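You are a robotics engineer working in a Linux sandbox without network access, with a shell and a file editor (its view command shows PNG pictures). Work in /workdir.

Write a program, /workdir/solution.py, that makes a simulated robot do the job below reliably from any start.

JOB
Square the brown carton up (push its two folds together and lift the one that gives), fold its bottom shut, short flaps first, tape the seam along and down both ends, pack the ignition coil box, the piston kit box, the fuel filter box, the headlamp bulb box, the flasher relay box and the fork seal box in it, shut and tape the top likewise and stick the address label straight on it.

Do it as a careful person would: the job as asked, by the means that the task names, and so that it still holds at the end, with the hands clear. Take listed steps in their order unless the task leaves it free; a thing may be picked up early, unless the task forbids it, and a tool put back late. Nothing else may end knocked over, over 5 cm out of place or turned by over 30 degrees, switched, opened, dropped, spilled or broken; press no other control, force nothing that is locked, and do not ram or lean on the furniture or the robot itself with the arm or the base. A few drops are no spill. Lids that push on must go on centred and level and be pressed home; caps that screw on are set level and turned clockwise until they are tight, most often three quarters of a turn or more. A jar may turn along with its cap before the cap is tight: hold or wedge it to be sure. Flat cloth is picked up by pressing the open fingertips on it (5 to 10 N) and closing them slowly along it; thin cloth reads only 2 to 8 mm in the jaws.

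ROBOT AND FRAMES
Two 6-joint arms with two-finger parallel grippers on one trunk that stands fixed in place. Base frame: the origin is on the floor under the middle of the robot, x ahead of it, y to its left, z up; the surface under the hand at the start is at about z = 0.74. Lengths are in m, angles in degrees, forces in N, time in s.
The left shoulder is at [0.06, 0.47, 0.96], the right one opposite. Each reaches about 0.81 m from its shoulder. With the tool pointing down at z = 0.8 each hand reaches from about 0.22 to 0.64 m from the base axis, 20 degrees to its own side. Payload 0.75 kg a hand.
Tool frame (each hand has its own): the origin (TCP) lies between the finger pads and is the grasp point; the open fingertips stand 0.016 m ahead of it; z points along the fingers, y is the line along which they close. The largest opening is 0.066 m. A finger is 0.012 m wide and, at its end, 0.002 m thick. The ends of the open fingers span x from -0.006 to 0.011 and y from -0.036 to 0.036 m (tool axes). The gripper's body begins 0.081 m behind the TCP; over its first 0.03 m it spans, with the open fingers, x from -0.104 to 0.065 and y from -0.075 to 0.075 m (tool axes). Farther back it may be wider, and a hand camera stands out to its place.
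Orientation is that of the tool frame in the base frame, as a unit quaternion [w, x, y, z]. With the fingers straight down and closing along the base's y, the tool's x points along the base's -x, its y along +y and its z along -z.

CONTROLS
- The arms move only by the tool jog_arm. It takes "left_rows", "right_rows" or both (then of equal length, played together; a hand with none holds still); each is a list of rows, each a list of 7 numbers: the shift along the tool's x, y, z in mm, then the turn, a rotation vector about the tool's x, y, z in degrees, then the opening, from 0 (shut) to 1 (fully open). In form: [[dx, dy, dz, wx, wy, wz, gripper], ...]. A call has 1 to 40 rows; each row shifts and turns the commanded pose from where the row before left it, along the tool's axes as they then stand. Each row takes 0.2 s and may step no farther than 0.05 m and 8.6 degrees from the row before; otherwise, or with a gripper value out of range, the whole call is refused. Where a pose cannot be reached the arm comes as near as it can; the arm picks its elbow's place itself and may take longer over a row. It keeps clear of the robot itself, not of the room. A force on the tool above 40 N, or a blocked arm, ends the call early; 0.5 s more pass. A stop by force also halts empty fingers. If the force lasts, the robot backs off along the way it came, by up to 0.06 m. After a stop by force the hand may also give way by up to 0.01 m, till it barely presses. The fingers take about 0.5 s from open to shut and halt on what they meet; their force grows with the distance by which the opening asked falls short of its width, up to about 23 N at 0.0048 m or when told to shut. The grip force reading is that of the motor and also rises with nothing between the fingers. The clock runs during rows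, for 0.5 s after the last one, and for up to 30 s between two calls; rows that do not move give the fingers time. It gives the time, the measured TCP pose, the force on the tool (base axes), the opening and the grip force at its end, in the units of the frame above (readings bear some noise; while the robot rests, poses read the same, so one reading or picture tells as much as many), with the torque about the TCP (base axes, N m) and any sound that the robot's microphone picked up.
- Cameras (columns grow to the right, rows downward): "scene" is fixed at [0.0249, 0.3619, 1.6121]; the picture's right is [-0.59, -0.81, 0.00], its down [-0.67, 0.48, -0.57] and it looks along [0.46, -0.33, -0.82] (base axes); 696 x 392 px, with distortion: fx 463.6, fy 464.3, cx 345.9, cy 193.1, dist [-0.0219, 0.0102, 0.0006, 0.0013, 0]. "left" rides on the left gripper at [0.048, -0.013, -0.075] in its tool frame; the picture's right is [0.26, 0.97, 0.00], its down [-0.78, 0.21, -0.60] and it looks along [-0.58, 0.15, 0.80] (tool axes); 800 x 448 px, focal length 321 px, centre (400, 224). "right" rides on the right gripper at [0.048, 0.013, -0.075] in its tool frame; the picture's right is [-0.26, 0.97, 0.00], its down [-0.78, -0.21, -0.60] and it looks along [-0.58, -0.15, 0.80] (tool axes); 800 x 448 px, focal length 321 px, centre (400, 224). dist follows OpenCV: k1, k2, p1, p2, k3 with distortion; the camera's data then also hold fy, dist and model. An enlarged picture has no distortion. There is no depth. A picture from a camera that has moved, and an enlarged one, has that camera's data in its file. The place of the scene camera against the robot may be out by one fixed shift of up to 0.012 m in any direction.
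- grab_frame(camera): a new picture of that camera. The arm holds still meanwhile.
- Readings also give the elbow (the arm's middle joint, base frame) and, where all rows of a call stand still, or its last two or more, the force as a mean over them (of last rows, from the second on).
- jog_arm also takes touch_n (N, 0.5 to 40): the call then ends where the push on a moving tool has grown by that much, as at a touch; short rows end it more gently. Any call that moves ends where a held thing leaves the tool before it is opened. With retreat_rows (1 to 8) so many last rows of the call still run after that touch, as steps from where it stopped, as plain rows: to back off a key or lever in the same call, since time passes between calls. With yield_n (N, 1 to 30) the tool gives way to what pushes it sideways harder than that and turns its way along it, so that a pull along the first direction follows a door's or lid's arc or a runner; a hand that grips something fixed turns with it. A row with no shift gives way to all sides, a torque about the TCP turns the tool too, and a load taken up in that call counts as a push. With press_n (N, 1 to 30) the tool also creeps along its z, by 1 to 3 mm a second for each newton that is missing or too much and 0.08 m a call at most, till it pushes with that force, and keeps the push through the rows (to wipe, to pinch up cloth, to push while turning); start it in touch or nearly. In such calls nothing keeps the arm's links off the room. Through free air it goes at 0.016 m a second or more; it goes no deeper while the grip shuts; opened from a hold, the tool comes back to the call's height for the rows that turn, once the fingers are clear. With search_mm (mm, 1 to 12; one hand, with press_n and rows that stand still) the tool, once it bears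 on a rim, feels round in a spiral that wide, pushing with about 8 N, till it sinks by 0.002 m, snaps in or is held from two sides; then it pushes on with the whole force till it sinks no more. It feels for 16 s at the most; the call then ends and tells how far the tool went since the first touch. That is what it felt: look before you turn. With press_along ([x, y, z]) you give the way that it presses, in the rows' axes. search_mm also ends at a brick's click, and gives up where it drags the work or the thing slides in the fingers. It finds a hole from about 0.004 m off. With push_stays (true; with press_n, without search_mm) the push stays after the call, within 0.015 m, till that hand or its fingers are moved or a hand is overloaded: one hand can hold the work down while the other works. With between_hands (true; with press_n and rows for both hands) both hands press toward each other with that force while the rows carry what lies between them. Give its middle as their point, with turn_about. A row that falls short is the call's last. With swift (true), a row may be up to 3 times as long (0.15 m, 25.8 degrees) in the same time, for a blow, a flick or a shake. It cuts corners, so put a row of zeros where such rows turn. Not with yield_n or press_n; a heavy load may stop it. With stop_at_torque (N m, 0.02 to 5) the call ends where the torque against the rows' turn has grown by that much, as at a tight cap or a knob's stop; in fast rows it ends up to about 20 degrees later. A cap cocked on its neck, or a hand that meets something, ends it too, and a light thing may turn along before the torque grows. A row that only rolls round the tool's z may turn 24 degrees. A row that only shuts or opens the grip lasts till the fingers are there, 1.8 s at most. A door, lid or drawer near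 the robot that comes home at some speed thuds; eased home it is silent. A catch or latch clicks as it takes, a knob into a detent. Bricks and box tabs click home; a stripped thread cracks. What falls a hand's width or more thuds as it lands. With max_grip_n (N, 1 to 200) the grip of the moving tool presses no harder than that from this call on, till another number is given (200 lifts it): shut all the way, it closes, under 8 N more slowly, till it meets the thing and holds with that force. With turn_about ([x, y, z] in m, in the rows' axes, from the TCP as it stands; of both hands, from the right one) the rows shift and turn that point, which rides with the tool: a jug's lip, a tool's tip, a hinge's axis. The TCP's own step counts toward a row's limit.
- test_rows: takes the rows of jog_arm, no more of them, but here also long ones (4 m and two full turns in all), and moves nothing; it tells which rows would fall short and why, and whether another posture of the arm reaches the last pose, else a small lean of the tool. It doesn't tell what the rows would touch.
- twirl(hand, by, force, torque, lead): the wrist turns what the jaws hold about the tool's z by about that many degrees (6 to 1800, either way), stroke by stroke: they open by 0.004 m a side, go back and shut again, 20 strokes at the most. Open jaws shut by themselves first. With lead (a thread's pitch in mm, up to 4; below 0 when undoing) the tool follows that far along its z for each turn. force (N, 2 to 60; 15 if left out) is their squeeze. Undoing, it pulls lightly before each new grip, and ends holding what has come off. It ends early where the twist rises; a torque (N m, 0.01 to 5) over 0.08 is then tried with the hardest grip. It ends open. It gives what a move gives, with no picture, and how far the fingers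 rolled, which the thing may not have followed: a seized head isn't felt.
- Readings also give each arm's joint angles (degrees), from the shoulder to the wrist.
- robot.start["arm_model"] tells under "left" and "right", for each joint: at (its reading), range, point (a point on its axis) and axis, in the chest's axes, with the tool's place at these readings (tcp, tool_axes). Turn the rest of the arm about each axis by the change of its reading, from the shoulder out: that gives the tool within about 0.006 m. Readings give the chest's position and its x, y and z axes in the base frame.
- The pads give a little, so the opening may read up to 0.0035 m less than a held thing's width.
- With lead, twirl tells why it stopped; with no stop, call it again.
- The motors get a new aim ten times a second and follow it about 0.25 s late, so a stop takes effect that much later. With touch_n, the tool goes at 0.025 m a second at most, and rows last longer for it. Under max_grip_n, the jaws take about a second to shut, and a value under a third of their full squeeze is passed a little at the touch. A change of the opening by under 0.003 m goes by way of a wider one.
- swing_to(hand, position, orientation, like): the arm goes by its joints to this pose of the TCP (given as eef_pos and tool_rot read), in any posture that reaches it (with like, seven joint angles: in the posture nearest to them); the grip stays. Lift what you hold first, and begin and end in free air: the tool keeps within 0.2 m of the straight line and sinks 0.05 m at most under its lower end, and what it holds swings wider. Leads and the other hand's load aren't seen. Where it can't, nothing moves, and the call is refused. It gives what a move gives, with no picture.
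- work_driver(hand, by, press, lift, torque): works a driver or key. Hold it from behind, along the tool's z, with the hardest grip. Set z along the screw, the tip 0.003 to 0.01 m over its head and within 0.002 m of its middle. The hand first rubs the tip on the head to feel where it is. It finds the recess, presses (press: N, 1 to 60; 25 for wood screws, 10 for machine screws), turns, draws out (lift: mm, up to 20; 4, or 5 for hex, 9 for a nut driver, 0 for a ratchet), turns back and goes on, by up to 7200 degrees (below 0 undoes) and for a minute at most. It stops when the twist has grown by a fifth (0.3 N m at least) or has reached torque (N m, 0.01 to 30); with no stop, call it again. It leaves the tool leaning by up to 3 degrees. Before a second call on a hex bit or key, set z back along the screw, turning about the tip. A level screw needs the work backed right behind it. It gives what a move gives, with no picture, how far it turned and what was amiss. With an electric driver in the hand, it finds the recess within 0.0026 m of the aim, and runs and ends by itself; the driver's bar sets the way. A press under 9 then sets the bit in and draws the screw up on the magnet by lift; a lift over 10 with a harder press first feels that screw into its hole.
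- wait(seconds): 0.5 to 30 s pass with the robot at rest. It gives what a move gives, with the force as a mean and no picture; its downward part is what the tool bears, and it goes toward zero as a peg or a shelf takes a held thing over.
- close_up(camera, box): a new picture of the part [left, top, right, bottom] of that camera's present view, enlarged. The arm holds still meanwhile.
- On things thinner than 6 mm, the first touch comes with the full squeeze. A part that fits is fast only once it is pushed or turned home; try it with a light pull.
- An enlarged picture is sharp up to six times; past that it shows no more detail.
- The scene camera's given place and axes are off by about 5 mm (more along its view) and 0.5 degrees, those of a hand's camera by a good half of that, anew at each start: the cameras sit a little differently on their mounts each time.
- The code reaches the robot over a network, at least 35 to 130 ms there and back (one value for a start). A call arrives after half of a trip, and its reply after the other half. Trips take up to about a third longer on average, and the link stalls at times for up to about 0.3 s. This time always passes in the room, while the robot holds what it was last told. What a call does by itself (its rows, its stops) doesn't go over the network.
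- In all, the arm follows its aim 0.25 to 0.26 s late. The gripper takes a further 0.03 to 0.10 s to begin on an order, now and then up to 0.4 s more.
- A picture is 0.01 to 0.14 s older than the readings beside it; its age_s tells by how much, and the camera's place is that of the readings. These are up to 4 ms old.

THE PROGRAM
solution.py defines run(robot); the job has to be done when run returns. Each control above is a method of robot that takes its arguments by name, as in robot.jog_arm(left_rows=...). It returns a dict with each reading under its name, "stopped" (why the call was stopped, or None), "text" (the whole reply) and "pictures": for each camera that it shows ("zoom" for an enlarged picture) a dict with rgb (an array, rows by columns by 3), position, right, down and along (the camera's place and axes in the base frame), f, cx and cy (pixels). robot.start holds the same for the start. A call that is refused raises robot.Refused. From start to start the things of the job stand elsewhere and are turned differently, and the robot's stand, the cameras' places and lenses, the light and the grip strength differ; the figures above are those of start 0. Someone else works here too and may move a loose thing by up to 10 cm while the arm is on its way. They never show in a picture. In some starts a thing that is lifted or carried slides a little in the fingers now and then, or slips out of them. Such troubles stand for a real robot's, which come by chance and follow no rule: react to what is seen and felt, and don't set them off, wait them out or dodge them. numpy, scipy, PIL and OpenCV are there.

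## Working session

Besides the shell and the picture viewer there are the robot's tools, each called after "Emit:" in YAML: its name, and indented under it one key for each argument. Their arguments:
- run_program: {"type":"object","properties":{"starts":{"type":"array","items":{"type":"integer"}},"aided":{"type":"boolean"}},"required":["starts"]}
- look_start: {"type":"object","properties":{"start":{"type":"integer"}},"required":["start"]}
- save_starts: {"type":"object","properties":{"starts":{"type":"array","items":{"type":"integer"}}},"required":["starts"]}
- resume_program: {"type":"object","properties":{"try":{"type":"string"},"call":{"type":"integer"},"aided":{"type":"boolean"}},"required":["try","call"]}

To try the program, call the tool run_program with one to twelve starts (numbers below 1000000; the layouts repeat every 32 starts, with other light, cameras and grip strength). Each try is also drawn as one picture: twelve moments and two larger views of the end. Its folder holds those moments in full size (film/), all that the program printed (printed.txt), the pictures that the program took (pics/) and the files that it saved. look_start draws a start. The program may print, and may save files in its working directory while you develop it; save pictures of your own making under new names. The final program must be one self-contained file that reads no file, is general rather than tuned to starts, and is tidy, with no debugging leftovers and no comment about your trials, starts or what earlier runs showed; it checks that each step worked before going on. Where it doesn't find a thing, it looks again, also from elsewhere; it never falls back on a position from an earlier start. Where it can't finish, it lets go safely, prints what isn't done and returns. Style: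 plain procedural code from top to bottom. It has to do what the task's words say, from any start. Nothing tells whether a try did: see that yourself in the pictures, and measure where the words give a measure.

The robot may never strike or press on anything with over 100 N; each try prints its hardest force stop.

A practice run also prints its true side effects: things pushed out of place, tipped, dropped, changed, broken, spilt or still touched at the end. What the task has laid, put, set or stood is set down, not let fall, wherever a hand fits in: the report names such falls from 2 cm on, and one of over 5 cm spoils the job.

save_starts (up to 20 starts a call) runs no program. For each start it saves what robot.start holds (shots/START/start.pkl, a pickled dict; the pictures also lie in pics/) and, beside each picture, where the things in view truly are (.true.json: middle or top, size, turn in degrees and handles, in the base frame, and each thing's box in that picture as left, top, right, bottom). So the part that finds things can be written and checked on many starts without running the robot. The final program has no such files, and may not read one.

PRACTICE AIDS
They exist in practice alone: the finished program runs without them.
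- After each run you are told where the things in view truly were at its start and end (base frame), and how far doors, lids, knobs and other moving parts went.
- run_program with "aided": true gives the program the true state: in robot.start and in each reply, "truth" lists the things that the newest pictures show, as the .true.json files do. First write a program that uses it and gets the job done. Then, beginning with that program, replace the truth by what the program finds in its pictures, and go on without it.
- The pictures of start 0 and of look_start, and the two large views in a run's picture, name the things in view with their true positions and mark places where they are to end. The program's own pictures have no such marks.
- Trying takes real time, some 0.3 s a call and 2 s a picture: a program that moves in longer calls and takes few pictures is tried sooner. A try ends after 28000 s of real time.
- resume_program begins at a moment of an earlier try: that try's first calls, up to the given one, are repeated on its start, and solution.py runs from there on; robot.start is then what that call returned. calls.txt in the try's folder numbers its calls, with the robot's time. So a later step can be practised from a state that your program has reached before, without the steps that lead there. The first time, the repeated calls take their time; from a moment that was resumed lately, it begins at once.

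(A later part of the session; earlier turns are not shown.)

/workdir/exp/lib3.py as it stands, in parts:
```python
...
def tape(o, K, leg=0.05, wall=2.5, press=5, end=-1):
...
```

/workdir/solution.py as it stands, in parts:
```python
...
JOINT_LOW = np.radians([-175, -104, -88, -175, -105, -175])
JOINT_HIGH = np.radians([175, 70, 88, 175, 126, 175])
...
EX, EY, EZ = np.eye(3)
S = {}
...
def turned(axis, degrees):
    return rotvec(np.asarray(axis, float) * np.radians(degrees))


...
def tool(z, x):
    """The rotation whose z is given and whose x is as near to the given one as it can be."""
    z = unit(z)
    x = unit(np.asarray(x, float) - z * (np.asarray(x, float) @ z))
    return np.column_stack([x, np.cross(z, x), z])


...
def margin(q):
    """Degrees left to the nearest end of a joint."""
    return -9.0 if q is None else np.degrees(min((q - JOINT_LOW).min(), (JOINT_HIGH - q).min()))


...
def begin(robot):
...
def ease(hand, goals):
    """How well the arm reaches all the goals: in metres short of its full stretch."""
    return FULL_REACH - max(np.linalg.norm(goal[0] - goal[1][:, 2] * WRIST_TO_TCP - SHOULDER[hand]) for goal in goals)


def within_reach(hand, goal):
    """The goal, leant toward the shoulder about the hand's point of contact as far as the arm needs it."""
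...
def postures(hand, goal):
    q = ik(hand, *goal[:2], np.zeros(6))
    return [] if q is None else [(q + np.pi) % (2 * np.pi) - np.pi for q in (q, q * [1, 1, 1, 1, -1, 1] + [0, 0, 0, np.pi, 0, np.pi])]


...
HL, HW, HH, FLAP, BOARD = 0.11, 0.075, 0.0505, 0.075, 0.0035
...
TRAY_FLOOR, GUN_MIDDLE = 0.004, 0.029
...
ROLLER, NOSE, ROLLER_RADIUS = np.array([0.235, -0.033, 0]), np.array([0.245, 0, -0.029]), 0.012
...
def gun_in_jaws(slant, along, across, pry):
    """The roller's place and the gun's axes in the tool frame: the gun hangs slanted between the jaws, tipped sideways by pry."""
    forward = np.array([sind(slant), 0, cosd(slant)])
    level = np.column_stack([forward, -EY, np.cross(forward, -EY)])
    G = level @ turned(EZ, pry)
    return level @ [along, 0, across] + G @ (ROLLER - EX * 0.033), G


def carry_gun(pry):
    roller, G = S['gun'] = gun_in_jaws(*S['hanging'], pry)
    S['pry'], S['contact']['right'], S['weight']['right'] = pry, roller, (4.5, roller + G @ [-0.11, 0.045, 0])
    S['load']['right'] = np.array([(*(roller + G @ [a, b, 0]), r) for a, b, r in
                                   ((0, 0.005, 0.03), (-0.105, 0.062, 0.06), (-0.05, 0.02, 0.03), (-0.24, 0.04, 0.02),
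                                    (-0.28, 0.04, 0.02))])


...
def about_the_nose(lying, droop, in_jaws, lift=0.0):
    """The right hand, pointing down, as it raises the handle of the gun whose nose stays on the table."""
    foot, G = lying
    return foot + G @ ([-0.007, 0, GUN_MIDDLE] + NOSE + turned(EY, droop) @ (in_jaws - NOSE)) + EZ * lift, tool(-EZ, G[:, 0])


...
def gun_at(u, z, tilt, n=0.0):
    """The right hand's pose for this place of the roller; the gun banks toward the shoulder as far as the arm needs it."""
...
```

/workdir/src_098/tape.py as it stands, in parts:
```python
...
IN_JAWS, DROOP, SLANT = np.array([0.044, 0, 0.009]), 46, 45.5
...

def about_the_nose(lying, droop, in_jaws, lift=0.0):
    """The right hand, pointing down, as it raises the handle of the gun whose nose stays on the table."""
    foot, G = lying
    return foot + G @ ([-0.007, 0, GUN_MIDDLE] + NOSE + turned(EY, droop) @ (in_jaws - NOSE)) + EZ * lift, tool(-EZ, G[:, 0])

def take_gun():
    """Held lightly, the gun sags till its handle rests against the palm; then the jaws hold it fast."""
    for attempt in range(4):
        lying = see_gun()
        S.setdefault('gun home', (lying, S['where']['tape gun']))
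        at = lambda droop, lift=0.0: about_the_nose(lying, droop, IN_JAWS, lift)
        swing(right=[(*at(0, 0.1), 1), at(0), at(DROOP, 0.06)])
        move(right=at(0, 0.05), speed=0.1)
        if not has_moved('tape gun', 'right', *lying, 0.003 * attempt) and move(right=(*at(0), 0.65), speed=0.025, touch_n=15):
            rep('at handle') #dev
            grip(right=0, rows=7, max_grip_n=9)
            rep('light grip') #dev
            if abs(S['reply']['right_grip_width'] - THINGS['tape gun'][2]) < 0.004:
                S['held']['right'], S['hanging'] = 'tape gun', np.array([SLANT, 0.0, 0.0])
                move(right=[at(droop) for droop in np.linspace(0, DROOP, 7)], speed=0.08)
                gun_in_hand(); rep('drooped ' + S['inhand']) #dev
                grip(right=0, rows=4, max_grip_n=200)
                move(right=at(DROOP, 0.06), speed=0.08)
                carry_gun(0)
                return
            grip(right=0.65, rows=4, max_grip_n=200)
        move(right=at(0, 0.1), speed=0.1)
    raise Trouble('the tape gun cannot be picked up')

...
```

View /workdir/view/a.png

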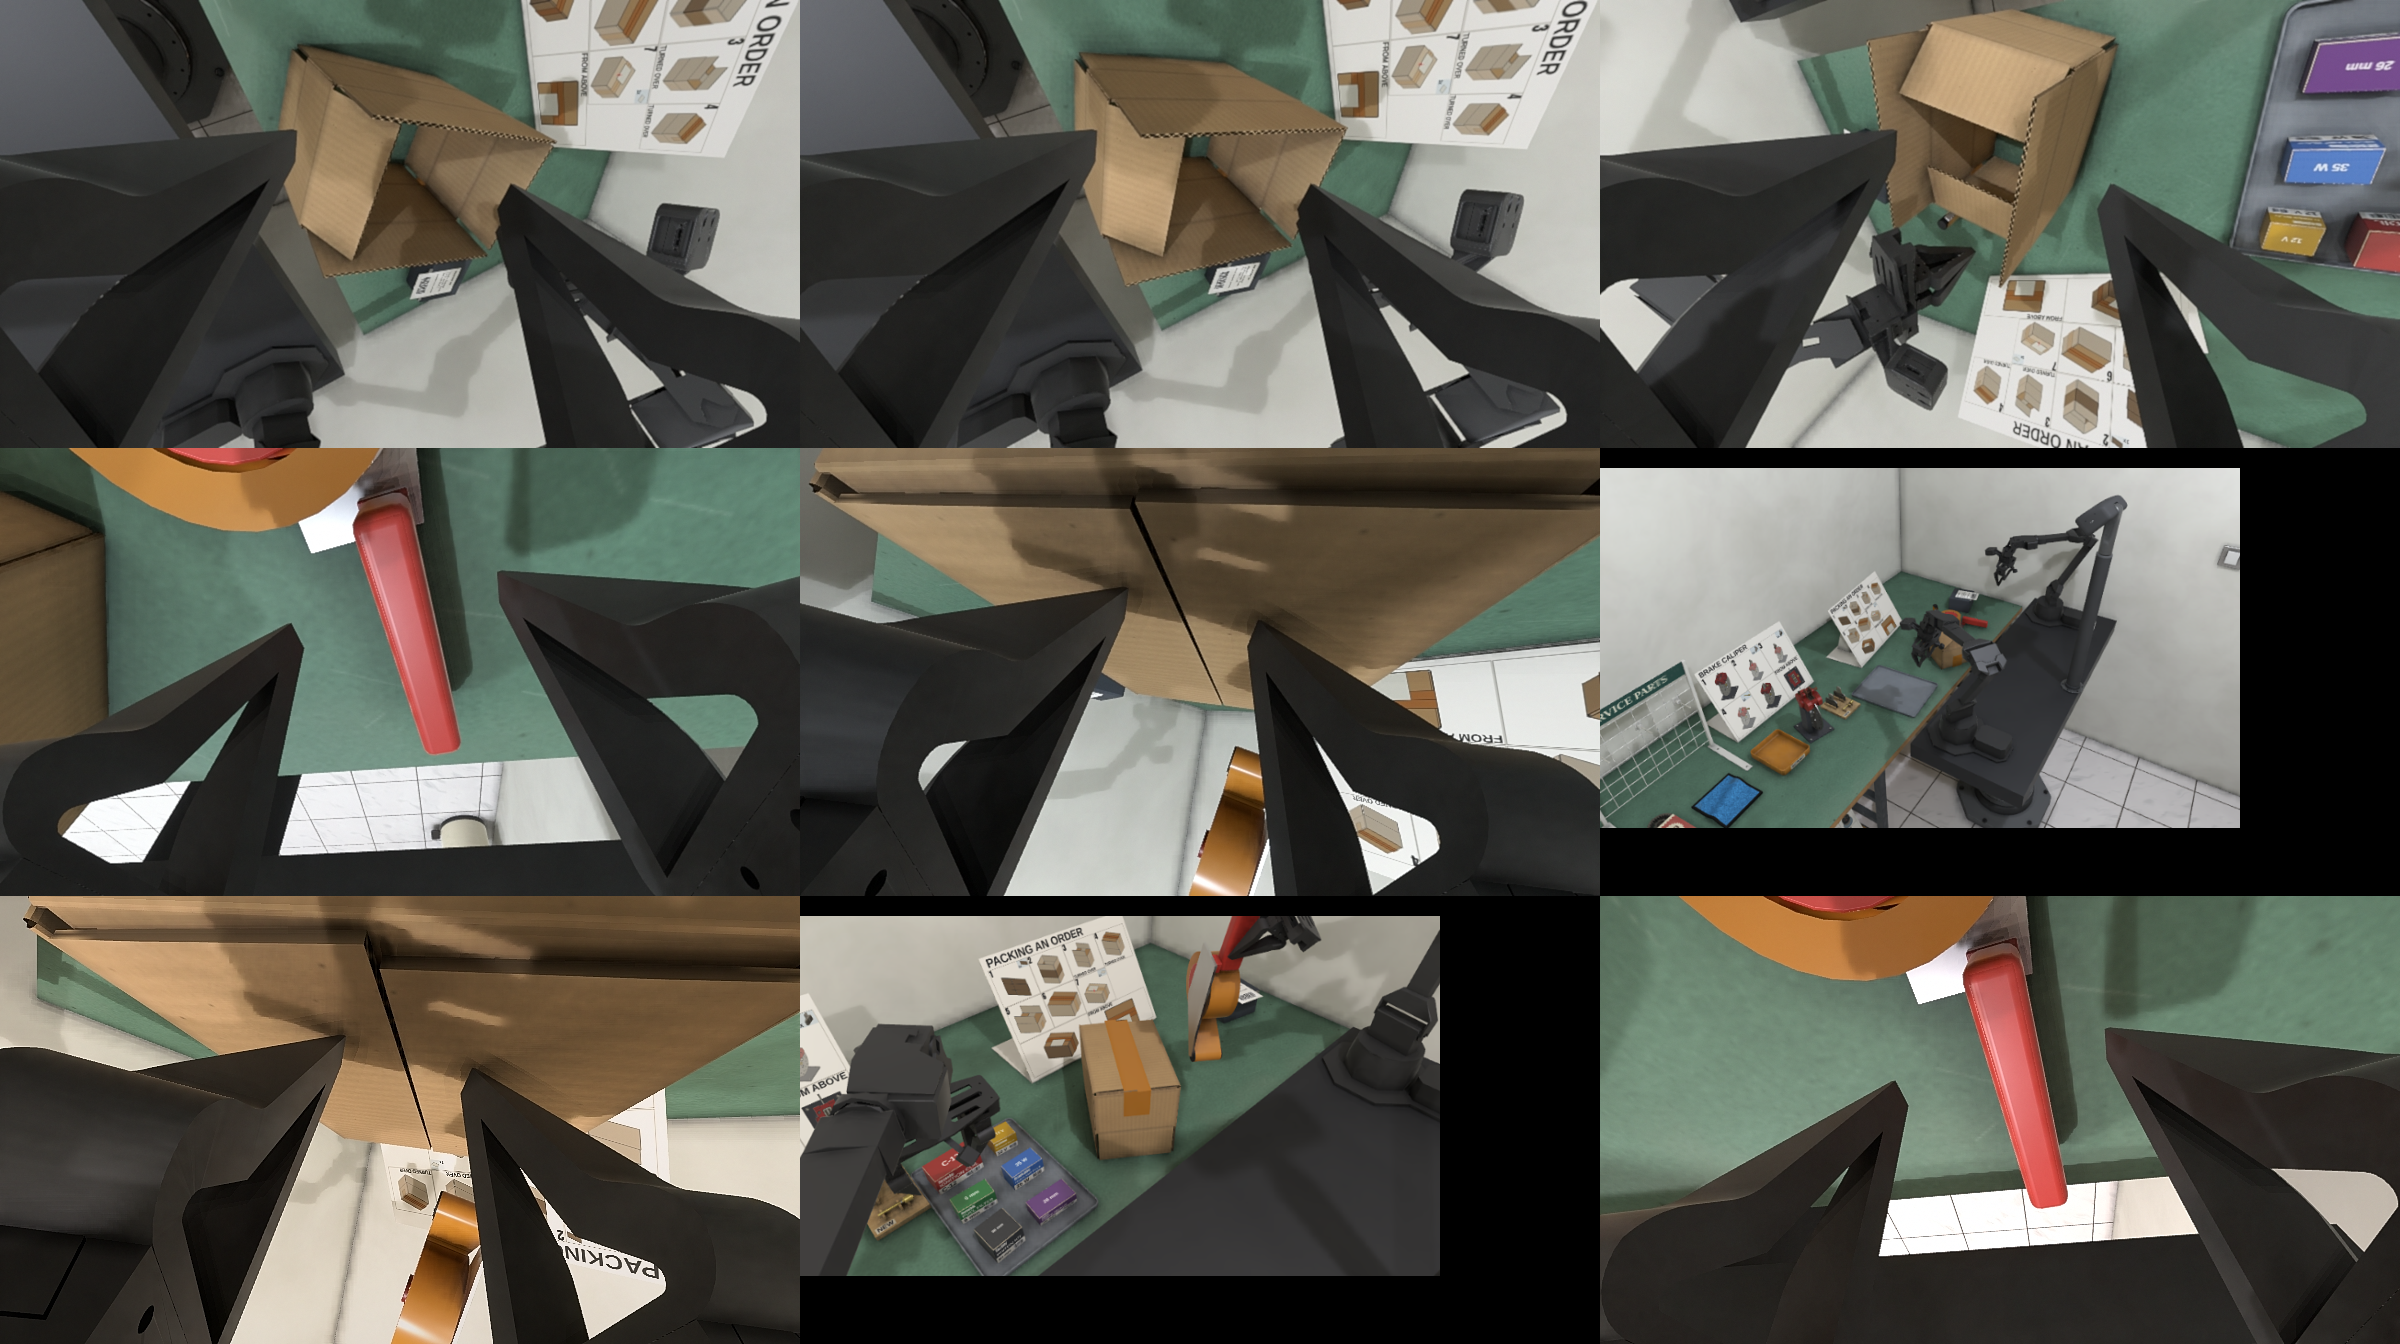

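```bash
cd /workdir; cat runs/098_start57/pics/629_left.json | head -c 900; echo; for s in 56 59 60; do n=$(grep -n grab_frame runs/098_start$s/calls.txt | awk -F: '{print $1}' | awk 'NR>1{if($1-p>25)print p} {p=$1}' | tail -1); sed -n "$n,+11p" runs/098_start$s/calls.txt | tr '\n' ';'; echo; done; sed -n "/^def carry_between_hands(/,/^\$/p;/^def margin(/,/^\$/p;/^def begin(/,/^\$/p;/^def heard(/,/^\$/p;/^def aim_here(/,/^\$/p;/^def keep_clear_of_carton(/,/^\$/p" solution.py; grep -n "^LIMITS\|^LOW\|RANGE" solution.py | head; cat tools/mock.py | head -70
```

```text
{"position": [0.2799, 0.0577, 0.8856], "right": [0.7267, 0.6818, -0.0848], "down": [0.2371, -0.1329, 0.9623], "along": [0.6448, -0.7194, -0.2582], "f": 321.2, "cx": 400.0, "cy": 224.0, "age_s": 0.038}
612 1199.9 s grab_frame;613 1204.9 s jog_arm;614 1207.4 s jog_arm;615 1208.7 s jog_arm;616 1210.2 s jog_arm;617 1212.4 s jog_arm;618 1213.7 s jog_arm;619 1219.1 s jog_arm;620 1224.3 s jog_arm;621 1225.4 s jog_arm;622 1226.8 s jog_arm;623 1227.9 s jog_arm;
620 1243.6 s grab_frame;621 1248.2 s jog_arm;622 1250.6 s jog_arm;623 1251.8 s jog_arm;624 1253.2 s jog_arm;625 1255.3 s jog_arm;626 1256.7 s jog_arm;627 1262.2 s jog_arm;628 1267.6 s jog_arm;629 1268.8 s jog_arm;630 1270.2 s jog_arm;631 1271.3 s jog_arm;
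620 1212.0 s grab_frame;621 1218.7 s jog_arm;622 1225.2 s jog_arm;623 1227.5 s jog_arm;624 1228.7 s jog_arm;625 1230.0 s jog_arm;626 1232.2 s jog_arm;627 1233.5 s jog_arm;628 1238.9 s jog_arm;629 1244.5 s jog_arm;630 1245.7 s jog_arm;631 1247.0 s jog_arm;
def margin(q):
    """Degrees left to the nearest end of a joint."""
    return -9.0 if q is None else np.degrees(min((q - JOINT_LOW).min(), (JOINT_HIGH - q).min()))

def begin(robot):
    S['robot'], S['sounds'], S['solids'], S['size'] = robot, '', [], dict(THINGS)
    S['offset'], S['table'], S['side wall'] = {h: np.zeros(6) for h in HANDS}, TABLE, SIDE_WALL
    S['grip'] = {h: 1.0 for h in HANDS}
    S.update({name: {} for name in ('aim', 'cmd', 'lag', 'q', 'push', 'mount', 'clear', 'gain', 'contact', 'weight', 'load', 'held')})
    take_reply(robot.start)
    for h in HANDS:
        aim_here(h)
        carry_nothing(h)
        (p, R), picture = pose(h), robot.start['pictures'][h]
        S['mount'][h] = R.T @ (picture['position'] - p), R.T @ tool(picture['along'], picture['right'])

def aim_here(hand):
    S['aim'][hand] = S['q'][hand].copy()
    S['cmd'][hand] = S['q'][hand].copy()
    S['lag'][hand], S['push'][hand] = np.zeros(6), np.zeros(3)

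def heard(sound):
    """Whether the sound came since the last time of asking."""
    sounds, S['sounds'] = S['sounds'], ''
    return sound in sounds

def keep_clear_of_carton(near=0, right=0, far=0, left=0):
    """Notes the carton, with its upper flaps folded in so far, as being in the way."""
    rim, U, N = carton_frame()
    S['flaps'] = near, right, far, left
    S['solids'] = [(rim - EZ * 0.09, S['carton'][1], np.array([HL + BOARD, HW + BOARD, 0.09]))]
    for out, reach, half, angle in ((U, HL, HW, near), (-U, HL, HW, far), (-N, HW, HL, left), (N, HW, HL, right)):
        along, side = EZ * cosd(angle) - out * sind(angle), np.cross(out, EZ)
        S['solids'].append((rim + out * reach + along * FLAP / 2, np.column_stack([side, along, np.cross(side, along)]),
                            np.array([half, FLAP / 2, 0.002])))

def carry_between_hands(parts, squeeze):
    """Squeezes the carton between both hands and takes it through the parts of a way, each a list of stages and a speed."""
    stages = [stage for part, _ in parts for stage in part]
    for hand in HANDS:
        swing(**{hand: [on_long_wall(hand, *stages[0], 0.025, 0.05)] + [on_long_wall(hand, *stage) for stage in stages]})
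    move(**{h: [on_long_wall(h, *stages[0], 0.012, 0.008), on_long_wall(h, *stages[0], 0.003)] for h in HANDS}, speed=0.06)
    for part, speed in parts:
        force = part[-1][0][1][:, 1] * squeeze
        move(**{h: [on_long_wall(h, *stage) for stage in part] for h in HANDS}, speed=speed, push={'left': force, 'right': -force})
    move(**{h: [on_long_wall(h, *stages[-1], *away) for away in [(0, 0)] * 7 + [(0.008, 0.005), (0.02, 0.06)]] for h in HANDS}, speed=0.06)

"""Kinematics-only stand-in for the robot: catches crashes and unreachable poses in experiment scripts."""
import sys, os, runpy, json, pickle, io, contextlib
sys.path.insert(0,'/workdir/src')
from kin import *
exec(open('/workdir/src/geom.py').read())
S['load']={h:np.zeros((0,4)) for h in HANDS}
class Mock:
    class Refused(Exception): pass
    def __init__(s, start=0):
        s.start=pickle.load(open(f'/workdir/shots/{start}/start.pkl','rb'))
        s.truth=json.load(open(f'/workdir/shots/{start}/pics/000_scene.true.json'))['things']+[dict(name='red tape gun',centre=[0.425,-0.278,0.769],yaw=3.0,tilt=0,handles=[[0.333,-0.301,0.769]])]
        if start in (26,31): s.truth=[t for t in s.truth if t['name']!='red tape gun']+[dict(name='red tape gun',centre=[0.381,-0.384 if start==31 else -0.366,0.769],yaw=0.0,tilt=0,handles=[[0.29,-0.405,0.769]])]
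        s.start['truth']=s.truth; s.t=0; s.n=0; s.g={h:1 for h in HANDS}
        s.T={h:(np.array(s.start[h+'_eef_pos']),quat_mat(s.start[h+'_tool_rot'])) for h in HANDS}; s.q={h:read_joints(h,s.start) for h in HANDS}
    def rep(s):
        r=dict(stopped=None,text='',t=s.t,truth=s.truth,pictures={})
        for h in HANDS:
            q=ik(h,*s.T[h],s.q[h]); s.q[h]=s.q[h] if q is None else q
            r[h+'_eef_pos']=list(s.T[h][0]); r[h+'_tool_rot']=Rot.from_matrix(s.T[h][1]).as_quat()[[3,0,1,2]].tolist()
            r[h+'_joint angles']=np.insert(np.degrees(s.q[h]*JOINT_SIGN[h])+[0,0,90,0,0,0],2,0).tolist()
            r[h+'_force']=[0,0,0]; r[h+'_wrist_torque']=[0,0,0]; r[h+'_grip_width']=max(0.02,s.g[h]*0.066); r[h+'_grasp_force']=0
        return r
    def jog_arm(s,left_rows=None,right_rows=None,**k):
        s.n+=1; worst={}
        for i in range(len(left_rows or right_rows)):
          for h,rows in zip(HANDS,(left_rows,right_rows)):
            if rows:
                r=rows[i]
                assert np.linalg.norm(r[:3])<=50 and np.linalg.norm(r[3:6])<=8.6 and 0<=r[6]<=1 and len(rows)<=40
                p,R=s.T[h]; s.T[h]=(p+R@np.array(r[:3])/1000,R@rotvec(np.radians(r[3:6]))); s.g[h]=r[6]
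                q=ik(h,*s.T[h],s.q[h]); 
                if q is None: worst[h+' reach']=-1; continue
                worst[h+' jump']=min(worst.get(h+' jump',99),35-np.degrees(np.abs(q-s.q[h]).max())); s.q[h]=q
          B={h:spheres(h,s.q[h],s.g[h]*0.066) for h in HANDS}
          v={'hands':1e3*(np.linalg.norm(B['left'][0][:,None]-B['right'][0][None],axis=2)-B['left'][1][:,None]-B['right'][1][None]).min()-8,
             'elbow':1e3*(chain('right',s.q['right'])[2][2][1]+0.53)}
          for h in HANDS:
              c,r=B[h]; body=np.ones(len(r),bool); body[[0,1,4,5]]=False
              v[h+' table']=1e3*(c[body,2]-r[body]-0.742).min(); v[h+' body']=1e3*(np.hypot(np.maximum(c[:,0]-0.2,0),np.maximum(c[:,2]-0.81,0))-r-0.008).min(); v[h+' stretch']=1e3*(0.596-np.linalg.norm(chain(h,s.q[h])[2][3]-SHOULDER[h])); v[h+' limit']=margin(s.q[h])-1; v[h+' q5']=abs(np.degrees(s.q[h][4]))-8
          for name,(c0,R0,half) in getattr(s,'obst',{}).items():
              for h in HANDS:
                  c,r=B[h]; body=np.ones(len(r),bool); body[[0,1,4,5]]=False
                  v[h+' '+name]=1e3*(np.linalg.norm(np.maximum(np.abs((c[body]-c0)@R0)-half,0),axis=1)-r[body]).min()
          for k_,x in v.items(): worst[k_]=min(worst.get(k_,1e9),x)
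        bad={k_:round(float(x)) for k_,x in worst.items() if x<0}
        if bad:
            import traceback
            fr=[f for f in traceback.extract_stack() if 'solution' in f.filename and f.name not in ('send','play','move','swing','grip','settle','call','roll','press_long_flap')]
            print('WARN call',s.n,bad,'|',fr[-1].name,fr[-1].line[:70],file=sys.stderr)
        s.t+=0.6+0.2*len(left_rows or right_rows); return s.rep()
    def swing_to(s,hand,position,orientation,like=None):
        s.T[hand]=(np.array(position),quat_mat(orientation))
        if like: s.q[hand]=read_joints(hand,{hand+'_joint angles':like})
        return s.rep()
    def wait(s,seconds): s.t+=seconds; return s.rep()
    def grab_frame(s,camera): return dict(pictures={camera:pickle.load(open('/workdir/shots/0/start.pkl','rb'))['pictures'][camera]},truth=s.truth)
    def close_up(s,camera,box): return dict(pictures={'zoom':s.grab_frame(camera)['pictures'][camera]},truth=s.truth)
if __name__=='__main__':
    os.makedirs('/tmp/mock',exist_ok=True); os.chdir('/tmp/mock')
    m=Mock(int(sys.argv[1]) if len(sys.argv)>1 else 0); buf=io.StringIO()
    try:
        with contextlib.redirect_stdout(buf): runpy.run_path('/workdir/solution.py')['run'](m)
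        print('mock ok, t=%.0f'%m.t)
    except Exception:
        import traceback; e=sys.exc_info(); print('Error',repr(e[1])[:200],[(f.name,f.line[:70]) for f in traceback.extract_tb(e[2]) if 'solution' in f.filename and f.name not in ('send','play','move','swing','grip','settle','route','run')][-2:])
```

View /workdir/runs/098_start57/film.png

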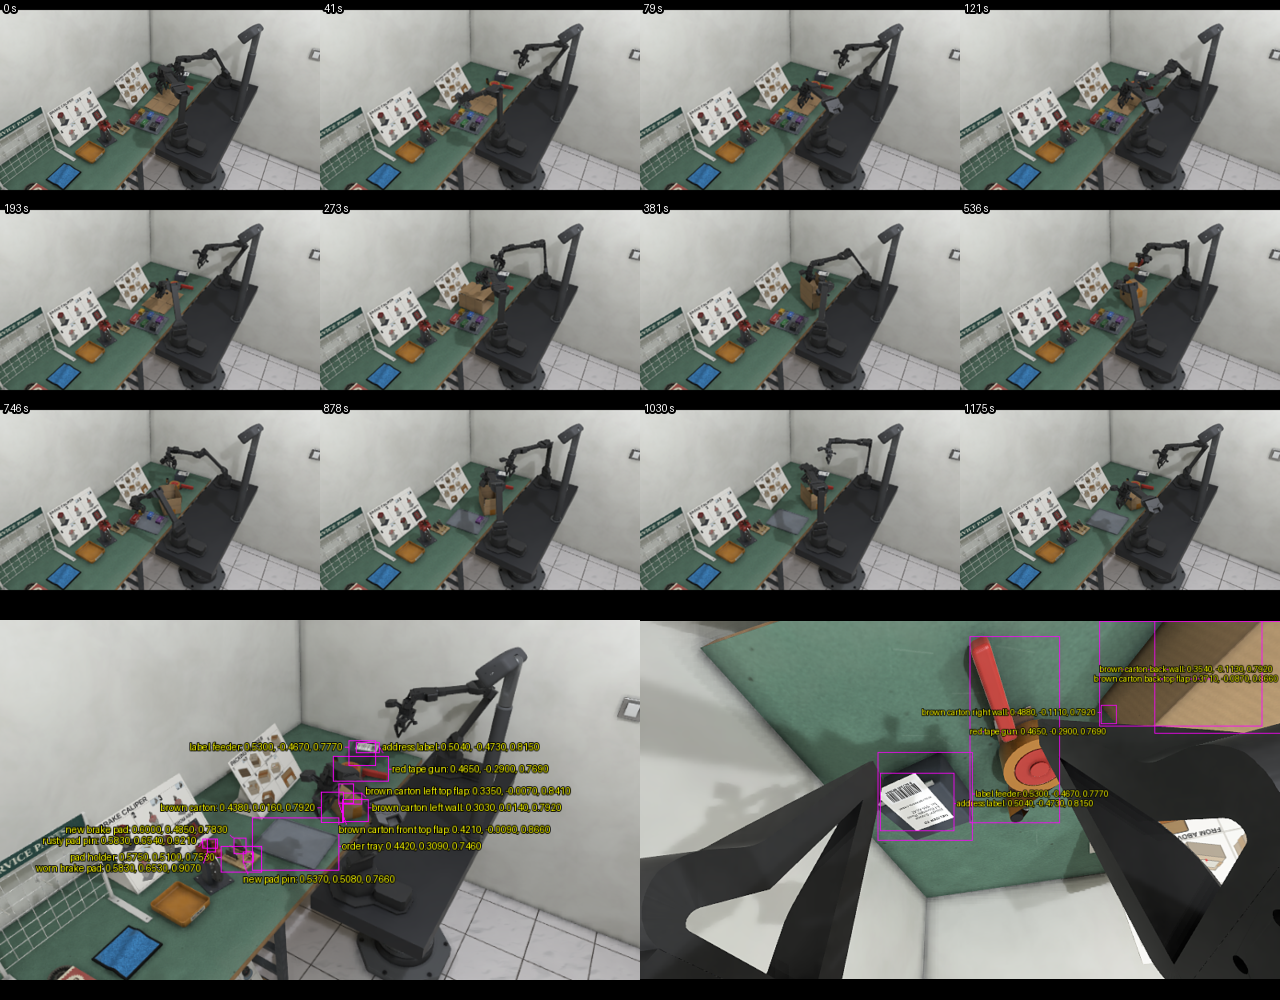

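```bash
cd /workdir && cat > /tmp/k.py <<'E'
import sys,runpy,numpy as np
sys.argv=['x']
M=runpy.run_path('/workdir/tools/mock.py',run_name='m')
src=open('/workdir/solution.py').read(); G={}; exec(src,G); globals().update(G)
m=M['Mock'](0); begin(m); S['table']=0.74
np.set_printoptions(precision=0,suppress=True,linewidth=150)
print(np.degrees(JOINT_LOW),np.degrees(JOINT_HIGH))
S['carton']=(np.array([0.396,-0.046,0.841]),turned(EZ,146)); S['shear']=0
end,r=HL+BOARD,ROLLER_RADIUS; x=end+r
for slant in (36,45.5,55,62):
  for pry in (1,-8,8):
    S['hanging']=np.array([slant,0,0]); carry_gun(pry)
    out=[]
    for st in [(-x,-0.038,-22),(-x,0,-22),(-x-0.005,r+0.008,-18),(-end+0.012,r+0.008,0),(-x-0.018,0.04,-10)]:
        g=within_reach('right',gun_at(*st)); qs=postures('right',g)
        q=max(qs,key=margin) if qs else None
        out.append((np.degrees(q) if q is not None else None, round(margin(q)), round(ease('right',[g])*1000)))
    print(slant,pry,*['%s m%s e%s'%o for o in out[1:4]])
print('put back')
for slant in (45,50,55,60):
    S['hanging']=np.array([slant,0,0]); roller,held=gun_in_jaws(*S['hanging'],0)
    sl=np.degrees(np.arctan2(held[2,0],held[0,0]))
    for fx in (0.29,0.33):
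      lying=(np.array([fx,-0.39,0.74]),turned(EZ,0))
      for lean in (0,10,20):
        p,R=about_the_nose(lying,sl-lean,ROLLER-held.T@roller,0.06); R=turned(lying[1][:,1],-lean)@R
        qs=postures('right',(p,R)); print(slant,round(sl),fx,lean,(p*1000),[round(margin(q)) for q in qs],np.degrees(qs[0]) if qs else None, R[:,2]*100)
E
python3 /tmp/k.py; for s in 56 59; do f=$(ls runs/098_start$s/pics | grep left.png | sort -n | tail -3 | tr '\n' ' '); echo $f; done; sed -n '545,580p' runs/098_start56/calls.txt | tr '\n' ';'
```

```text
[-175. -104.  -88. -175. -105. -175.] [175.  70.  88. 175. 126. 175.]
36 1 [ 17.  41. -44.  39.  78. -34.] m29 e22 [ 19.  38. -45.  35.  78. -32.] m32 e20 [ 33.  20. -21.  16.  59. -27.] m50 e69
36 -8 [ 19.  36. -38.  33.  71. -37.] m34 e32 [ 21.  34. -39.  28.  71. -35.] m36 e30 [ 36.  18. -18.   7.  54. -25.] m52 e78
36 8 [ 16.  43. -46.  45.  81. -33.] m27 e19 [ 17.  38. -44.  42.  80. -33.] m32 e22 [ 31.  22. -24.  23.  63. -28.] m48 e63
45.5 1 [ 16.  34. -28.  48.  64. -44.] m36 e52 [ 18.  31. -29.  44.  64. -41.] m39 e50 [ 32.  15. -10.  25.  45. -35.] m55 e100
45.5 -8 [ 18.  31. -24.  42.  58. -47.] m39 e61 [ 20.  28. -25.  38.  58. -44.] m42 e60 [ 34.  14.  -7.  16.  40. -33.] m56 e108
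45.5 8 [ 15.  36. -31.  52.  69. -41.] m34 e45 [ 17.  33. -32.  48.  68. -39.] m37 e44 [ 30.  17. -12.  32.  49. -36.] m53 e94
55 1 [ 16.  30. -17.  60.  54. -55.] m40 e81 [ 17.  26. -17.  56.  53. -53.] m44 e79 [ 31.  12.  -1.  41.  33. -50.] m58 e129
55 -8 [ 17.  27. -14.  56.  48. -60.] m43 e89 [ 19.  24. -14.  52.  47. -57.] m46 e88 [ 33.  11.   1.  32.  27. -49.] m59 e136
55 8 [ 15.  32. -19.  63.  58. -52.] m38 e75 [ 16.  28. -19.  59.  57. -49.] m42 e74 [ 29.  13.  -2.  46.  38. -50.] m57 e124
62 1 [ 16.  28. -10.  71.  49. -66.] m42 e101 [ 17.  24. -10.  67.  47. -64.] m46 e100 [ 30.  11.   5.  59.  27. -69.] m59 e149
62 -8 [ 17.  26.  -7.  70.  44. -73.] m44 e108 [ 18.  22.  -8.  65.  42. -70.] m48 e107 [ 32.  10.   7.  56.  21. -72.] m60 e155
62 8 [ 15.  29. -11.  73.  53. -62.] m41 e96 [ 16.  26. -12.  69.  51. -59.] m44 e95 [ 28.  12.   4.  63.  32. -66.] m58 e145
put back
45 45 0.29 0 [ 399. -390.  970.] [8, -5] [  13.    0.   17.    0.   73. -167.] [   0.    0. -100.]
45 45 0.29 10 [ 371. -390.  945.] [13, -2] [  16.   -9.   33.   -3.   56. -162.] [ 17.   0. -98.]
45 45 0.29 20 [ 348. -390.  916.] [22, 6] [  20.  -15.   47.  -11.   39. -153.] [ 34.   0. -94.]
45 45 0.33 0 [ 439. -390.  970.] [7, -5] [  12.    7.    8.    0.   75. -168.] [   0.    0. -100.]
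45 45 0.33 10 [ 411. -390.  945.] [11, -2] [  14.   -2.   25.   -3.   57. -164.] [ 17.   0. -98.]
45 45 0.33 20 [ 388. -390.  916.] [18, 4] [  17.   -8.   40.   -9.   39. -157.] [ 34.   0. -94.]
50 40 0.29 0 [ 384. -390.  958.] [9, -5] [  14.   -1.   21.    0.   70. -166.] [   0.    0. -100.]
50 40 0.29 10 [ 359. -390.  931.] [14, -1] [  17.   -9.   37.   -4.   53. -161.] [ 17.   0. -98.]
50 40 0.29 20 [ 339. -390.  900.] [25, 7] [  21.  -14.   51.  -12.   35. -150.] [ 34.   0. -94.]
50 40 0.33 0 [ 424. -390.  958.] [7, -5] [  12.    6.   13.    0.   72. -168.] [   0.    0. -100.]
50 40 0.33 10 [ 399. -390.  931.] [11, -2] [  15.   -3.   29.   -3.   54. -164.] [ 17.   0. -98.]
50 40 0.33 20 [ 379. -390.  900.] [20, 5] [  18.   -7.   44.  -10.   35. -155.] [ 34.   0. -94.]
55 35 0.29 0 [ 371. -390.  945.] [9, -5] [  14.   -3.   26.    0.   67. -166.] [   0.    0. -100.]
55 35 0.29 10 [ 348. -390.  916.] [15, -1] [  18.  -10.   40.   -4.   50. -160.] [ 17.   0. -98.]
55 35 0.29 20 [ 331. -390.  883.] [27, 9] [  22.  -13.   54.  -14.   32. -148.] [ 34.   0. -94.]
55 35 0.33 0 [ 411. -390.  945.] [8, -5] [  13.    4.   17.    0.   69. -167.] [   0.    0. -100.]
55 35 0.33 10 [ 388. -390.  916.] [12, -2] [  15.   -3.   33.   -3.   50. -163.] [ 17.   0. -98.]
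55 35 0.33 20 [ 371. -390.  883.] [22, 7] [  18.   -6.   47.  -12.   31. -153.] [ 34.   0. -94.]
60 30 0.29 0 [ 359. -390.  931.] [10, -5] [  15.   -4.   30.    0.   64. -165.] [   0.    0. -100.]
60 30 0.29 10 [ 339. -390.  900.] [16, -1] [  18.  -10.   44.   -4.   46. -159.] [ 17.   0. -98.]
60 30 0.29 20 [ 324. -390.  865.] [31, 11] [  22.  -11.   56.  -16.   27. -144.] [ 34.   0. -94.]
60 30 0.33 0 [ 399. -390.  931.] [8, -5] [  13.    3.   22.    0.   65. -167.] [   0.    0. -100.]
60 30 0.33 10 [ 379. -390.  900.] [13, -1] [  16.   -3.   36.   -4.   47. -162.] [ 17.   0. -98.]
60 30 0.33 20 [ 364. -390.  865.] [25, 9] [  19.   -5.   49.  -14.   27. -150.] [ 34.   0. -94.]
649_left.png 709_left.png 712_left.png
657_left.png 718_left.png 721_left.png
545 1059.9 s jog_arm;546 1061.0 s wait;547 1061.0 s grab_frame;548 1063.7 s jog_arm;549 1067.2 s jog_arm;550 1070.4 s jog_arm;551 1071.7 s jog_arm;552 1073.1 s jog_arm;553 1081.0 s jog_arm;554 1083.1 s jog_arm;555 1084.2 s wait;556 1084.2 s grab_frame;557 1086.5 s jog_arm;558 1087.4 s jog_arm;559 1089.0 s jog_arm;560 1090.3 s jog_arm;561 1092.3 s jog_arm;562 1093.0 s jog_arm;563 1097.8 s jog_arm;564 1098.6 s jog_arm;565 1100.1 s jog_arm;566 1102.3 s jog_arm;567 1105.0 s jog_arm;568 1108.4 s jog_arm;569 1109.3 s jog_arm;570 1112.8 s jog_arm;571 1116.9 s jog_arm;572 1118.5 s jog_arm;573 1121.0 s jog_arm;574 1123.6 s jog_arm;575 1124.9 s jog_arm;576 1126.7 s jog_arm;577 1127.8 s jog_arm;578 1129.4 s jog_arm;579 1130.8 s jog_arm;580 1131.9 s jog_arm;
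```

```bash
cd /workdir && grep -n "#dev" src/find.py src/see.py src/shut.py | grep -i carton | cut -c1-200; ls -d runs/09[0-6]* runs/08[0-8]* | tr '\n' ' '; grep -h -i "carton" runs/09[0-6]*/printed.txt runs/08[4-8]*/printed.txt | cut -c1-130 | grep -v "^The\|^Not" | awk 'NR<=70'; grep -n "^class" solution.py; sed -n "/^def fit_carton(/,/^\$/p" solution.py
python3 - <<'E'
p='src/tape.py'; s=open(p).read()
a=s[s.index("def about_the_nose"):s.index("def take_gun")]
b='''def about_the_nose(lying, droop, in_jaws, lift=0.0):
    """The right hand, pointing down, as it raises the handle of the gun whose nose stays on the table; the wrist keeps off its end."""
    foot, G = lying
    p = foot + G @ ([-0.007, 0, GUN_MIDDLE] + NOSE + turned(EY, droop) @ (in_jaws - NOSE)) + EZ * lift
    goals = [(p, tool(-EZ, turned(EZ, turn) @ G[:, 0])) for turn in range(0, 15, 2)]
    return next((goal for goal in goals if any(margin(q) > 3 for q in postures('right', goal))), goals[0])

'''
s=s.replace(a,b)
open(p,'w').write(s)
E
bash tools/final.sh; cat > /tmp/k2.py <<'E'
import sys,runpy,numpy as np
sys.argv=['x']
M=runpy.run_path('/workdir/tools/mock.py',run_name='m')
src=open('/workdir/solution.py').read(); G={}; exec(src,G); globals().update(G)
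m=M['Mock'](0); begin(m); S['table']=0.74
np.set_printoptions(precision=0,suppress=True,linewidth=150)
for yaw in (10,0,-5,-10,-15):
    lying=(np.array([0.3,-0.395,0.74]),turned(EZ,yaw)); o=[]
    for d,l in ((0,0),(20,0),(46,0),(55,0.06)):
        g=about_the_nose(lying,d,IN_JAWS,l); q=max(postures('right',g),key=margin)
        o.append((round(np.degrees(np.arctan2(g[1][1,1],g[1][0,1]))),round(np.degrees(q[5])),round(margin(q))))
    print(yaw,o)
E
python3 /tmp/k2.py
```

```text
src/find.py:111:    S['tag'] = 'carton' #dev
src/find.py:154:        note('carton', round(agrees, 2), x.round(3), judge_carton(x)) #dev
runs/080_start10 runs/080_start12 runs/080_start17 runs/080_start18 runs/080_start3 runs/080_start4 runs/080_start6 runs/080_start7 runs/081_start10 runs/081_start12 runs/081_start17 runs/081_start18 runs/081_start3 runs/081_start4 runs/081_start6 runs/081_start7 runs/082_start10 runs/083_start11 runs/083_start13 runs/083_start14 runs/083_start15 runs/083_start16 runs/083_start19 runs/083_start2 runs/083_start9 runs/084_start20 runs/084_start21 runs/084_start22 runs/084_start23 runs/084_start24 runs/084_start25 runs/084_start26 runs/084_start27 runs/085_start21 runs/085_start26 runs/085_start33 runs/085_start36 runs/085_start38 runs/085_start39 runs/085_start42 runs/085_start45 runs/086_start26 runs/086_start32 runs/086_start34 runs/086_start35 runs/086_start37 runs/086_start40 runs/086_start41 runs/086_start58 runs/087_start34 runs/088_start34 runs/092_start17 runs/092_start26 runs/092_start31 runs/092_start44 runs/093_start16 runs/093_start17 runs/093_start2 runs/093_start26 runs/093_start31 runs/093_start44 runs/093_start47 runs/093_start63 runs/094_start44 runs/095_start44 runs/096_start44 151:class Trouble(Exception):
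155:class Slipped(Trouble):
def fit_carton(views, x, height):
    """Only the outline counts: what shows through the mouth is left out."""
    def shape(x):
        faces = tube(x[3], x[4:], height)
        return placed(np.vstack([faces, [faces[::2, 0]]]) + EZ * height, x)

unused: [] twice: set()
1870 lines; too long: 0
10 [(-80, -174, 1), (-66, 172, 3), (-66, 171, 4), (-66, 171, 4)]
0 [(-90, -165, 10), (-90, -166, 9), (-90, -168, 7), (-90, -169, 6)]
-5 [(-95, -160, 15), (-95, -162, 13), (-95, -165, 10), (-95, -166, 9)]
-10 [(-100, -156, 19), (-100, -158, 17), (-100, -162, 13), (-100, -163, 12)]
-15 [(-105, -152, 23), (-105, -154, 21), (-105, -158, 17), (-105, -160, 15)]
```

```bash
cd /workdir && sed -i 's/for turn in range(0, 15, 2)\]/for turn in range(0, -15, -2)]/' src/tape.py; ls runs/093_start16; for s in 093_start16 093_start2 093_start26 093_start31 093_start47 093_start63 093_start17 096_start44; do echo $s; grep -h -a "carton" runs/$s/*.txt runs/$s/*.log 2>/dev/null | grep -a '\[' | cut -c1-120 | awk '{print}' | head -6; done; sed -n 108,135p src/find.py
```

```text
calls.txt
ck_find_the_things.pkl
ck_fold_its_bottom_shut.pkl
ck_pack_the_flasher_relay_box.pkl
ck_pack_the_fork_seal_box.pkl
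ck_pack_the_fuel_filter_box.pkl
ck_pack_the_headlamp_bulb_box.pkl
ck_pack_the_ignition_coil_box.pkl
ck_pack_the_piston_kit_box.pkl
ck_see_that_the_tray_is_in_its_place.pkl
ck_shut_its_top.pkl
ck_square_the_carton_up.pkl
ck_stick_the_label_on_straight.pkl
ck_tape_its_bottom.pkl
ck_tape_its_top.pkl
ck_turn_it_over.pkl
film
film.png
log.txt
pics
printed.txt
solution.py
views.pkl
093_start16
399 carton 0.96 [  0.392  -0.048 146.25    0.67   -1.86   -1.14    3.36   -3.72 ] off (0,-0,-0.8) shear 1 rb1
445 carton 0.96 [  0.396  -0.054 147.75    1.78   70.      0.06    2.28   -3.   ] off (1,-0,-0.2) shear 2 bb1 rb74
478 carton 0.96 [  0.402  -0.064 147.39   -0.08   70.      1.08   70.     -1.5  ] off (1,2,-0.6) shear 2 bb1 rb74 lb76
536 carton 0.98 [  0.4   -0.06 148.53  -0.08  90.42  89.64  90.    90.36] off (-2,5,-0.5) shear 1 rb90 fb90 bb90 lb90
663 carton 0.95 [  0.401  -0.062 147.78    0.46   88.14   87.36   86.28   88.08 ] off (1,-1,-0.2) shear 1 rb90 bb90 fb90
706 carton 0.95 [  0.384   0.027 134.     -2.25   -1.86    0.      3.36    1.86 ] off (-0,-1,0.0) shear 1 ft1
093_start2
407 carton 0.96 [  0.392  -0.05  145.53   -0.89   -0.72   -0.72    1.44   -1.2  ] off (-0,-4,-1.5) shear 1 
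438 carton 0.96 [  0.394  -0.052 145.53    1.36   70.      0.36    1.14   -1.86 ] off (2,-4,-1.5) shear 2 rb72
471 carton 0.96 [  0.398  -0.058 146.28    1.36   70.     -1.5    70.      1.86 ] off (3,-3,-0.7) shear 2 rb72 lb74
530 carton 0.96 [  0.393  -0.055 146.64   -0.14   90.78   90.     90.     90.42 ] off (-1,-0,-1.4) shear 2 rb90 fb90 bb9
658 carton 0.96 [  0.393  -0.055 146.28   -0.68   90.78   87.72   89.28   90.72 ] off (-0,-3,-1.7) shear 2 bb90 rb90 fb9
702 carton 0.96 [  0.376   0.02  132.816  -4.5     0.     -0.36    3.36    1.5  ] off (1,-4,-1.2) shear 2 lt1 ft1
093_start26
454 carton 0.9 [  0.394  -0.048 146.07    0.57   -1.86   -3.      2.64   -3.78 ] off (7,-3,-0.9) shear 1 rb1 lb1
498 carton 0.91 [  0.402  -0.057 147.57    3.21   70.     -3.36    0.84   -2.28 ] off (5,-1,-1.4) shear 3 rb74 lb1
530 carton 0.91 [  0.406  -0.067 145.71    1.53   70.     -0.72   70.     -0.42 ] off (5,-1,-2.3) shear 2 rb74 lb77
587 carton 0.97 [  0.404  -0.064 147.57   -0.15   90.72   87.     90.     90.   ] off (3,1,-0.4) shear 2 rb90 fb90 bb90 
710 carton 0.87 [  0.405  -0.064 146.07    2.67   88.14   92.64   88.14   88.86 ] off (6,-2,-1.9) shear 2 bb90 rb90 fb90
754 carton 0.94 [  0.381   0.014 132.3    -2.25   -0.78   -2.64    0.78    3.72 ] off (6,0,-0.7) shear 2 ft1
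093_start31
368 carton 0.89 [  0.388  -0.046 146.07    0.28   -1.62   -1.5     2.7    -3.   ] off (2,2,0.1) shear 1 rb1 lb1
413 carton 0.87 [  0.384  -0.046 146.82   -1.97   70.     -2.22   -3.     -2.28 ] off (-3,5,-1.2) shear 2 rb73 lb1
447 carton 0.93 [  0.384  -0.05  146.82    0.28   70.      0.36   70.     -1.5  ] off (-1,5,-2.2) shear 2 rb72 lb75
506 carton 0.96 [  0.381  -0.051 148.32    0.67   90.     88.14   90.06   91.08 ] off (-1,2,0.3) shear 2 rb90 fb90 bb90 
637 carton 0.93 [  0.381  -0.047 146.82    0.49   87.     90.78   88.5    91.14 ] off (-1,4,-1.2) shear 2 rb90 fb90 bb90
685 carton 0.93 [  0.37   -0.007 129.202  -2.64    1.86   -1.92    2.28    3.36 ] off (1,4,0.2) shear 2 ft1
093_start47
308 carton 0.93 [  0.397  -0.054 146.61    0.89   -1.14    0.      2.28    0.42 ] off (-2,-6,-0.4) shear 1 rb1
338 carton 0.94 [  0.398  -0.059 148.29    0.92   70.      2.22    0.72    0.78 ] off (-1,-5,-0.7) shear 2 bb1 rb75
371 carton 0.92 [  0.404  -0.068 146.82    1.13   70.      1.8    70.      1.92 ] off (-1,-4,-1.2) shear 2 bb1 rb75 lb76
428 carton 0.97 [  0.401  -0.063 146.64    0.05   90.     89.4    90.06   90.   ] off (-4,1,-1.4) shear 2 rb90 bb90 fb90
554 carton 0.92 [  0.401  -0.066 146.25    1.94   93.     86.22   92.28   97.5  ] off (-0,-4,-0.8) shear 2 rb90 bb90 fb9
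599 carton 0.95 [  0.38    0.025 134.36   -3.     -0.36    0.      3.72    4.5  ] off (-1,-4,-0.6) shear 2 ft1
093_start63
377 carton 0.94 [  0.392  -0.05  144.18   -1.11   -0.72   -4.14    0.     -4.14 ] off (-1,4,-1.8) shear 1 rb1 lb1
411 carton 0.88 [  0.396  -0.058 146.43    0.75   70.     -1.5    -1.5    -3.   ] off (-1,5,-1.6) shear 3 bb-1 rb75 lb1
443 carton 0.93 [  0.401  -0.067 145.68    0.75   70.     -1.44   70.     -1.5  ] off (-1,5,-1.3) shear 2 bb-1 rb75 lb75
501 carton 0.96 [  0.401  -0.066 147.18    0.75   90.     92.22   90.72   90.   ] off (-1,5,0.2) shear 2 rb90 bb90 fb90 
632 carton 0.92 [  0.401  -0.063 146.04   -0.03   87.12   87.06   87.36   85.38 ] off (-3,5,-1.0) shear 2 rb90 bb90 fb90
679 carton 0.94 [  0.368  -0.011 129.07   -2.61   -1.5    -2.22    0.36    3.   ] off (1,5,0.1) shear 2 ft1
093_start17
314 carton 0.95 [  0.399  -0.055 145.89    1.79   -1.14   -1.44    0.      1.8  ] off (11,-3,-1.1) shear 1 rb1
345 carton 0.95 [  0.404  -0.064 147.75    1.79   70.     -2.64   -1.92    0.78 ] off (9,-2,-1.2) shear 3 rb73
379 carton 0.94 [  0.414  -0.075 147.03   -0.67   70.     -1.08   70.      1.44 ] off (7,-2,-2.0) shear 2 rb73 lb77
436 carton 0.96 [  0.412  -0.071 148.53   -0.1    90.72   90.42   90.06   90.06 ] off (7,0,-0.5) shear 2 rb90 fb90 bb90 
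566 carton 0.96 [  0.41   -0.072 148.35    0.08   88.92   86.28   87.78   87.72 ] off (7,-3,-0.7) shear 2 rb90 bb90 fb90
611 carton 0.95 [  0.382   0.026 133.64   -1.5     0.78    0.36    3.36    3.78 ] off (8,-3,-1.4) shear 2 
096_start44
351 carton 0.91 [  0.388  -0.05  149.07   -0.29   70.     -0.78    0.36   -2.28 ] off (4,-4,-1.9) shear 2 bb1 rb71

def carton_views(middle, hands, attempt):
    eyes = [(-0.12, 0.2, 0.32), (-0.12, -0.24, 0.32)] if hands == HANDS else [(-0.16, -0.2, 0.3), (0.1, -0.24, 0.3)]
    S['tag'] = 'carton' #dev
    return [prepare(look_at(hand, middle, middle + eye + OTHER_VIEWS[attempt] * attempt / 2)) for hand, eye in zip(hands, eyes)]

def lying_tube(x):
    faces = tube(x[3], np.zeros(4), 2 * HH + FLAP) + turned(EZ, -x[3]) @ EY * (HW + BOARD) + EZ * HH
    return placed(faces @ turned(EX, 90).T, x)

def see_tube(middle, K):
    """The carton on its front wall: that wall's middle, its axes, and by how much the carton is off square (90 is flat)."""
    yaw = np.degrees(logrot(K)[2])
    for attempt in range(3):
        views = carton_views(middle + EZ * 0.05, HANDS, attempt)
        if MOCK(): S['tubes'] = S.get('tubes', 0) + 1; return middle, K, 2 if S['tubes'] > 1 else 20 #dev
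        x, agrees = max((fit(views, 'card', lying_tube, np.array([*middle[:2], yaw, shear]), [0.008, 0.008, 3, 6]) for shear in (5, 45, 85)), key=lambda found: found[1])
        note('tube', round(agrees, 2), x, judge_tube(x)) #dev
        if agrees > 0.75:
            return np.append(x[:2], S['table']), turned(EZ, x[2]), x[3]
    raise Trouble('the carton is not found')

def fit_carton(views, x, height):
    """Only the outline counts: what shows through the mouth is left out."""
    def shape(x):
        faces = tube(x[3], x[4:], height)
        return placed(np.vstack([faces, [faces[::2, 0]]]) + EZ * height, x)
```

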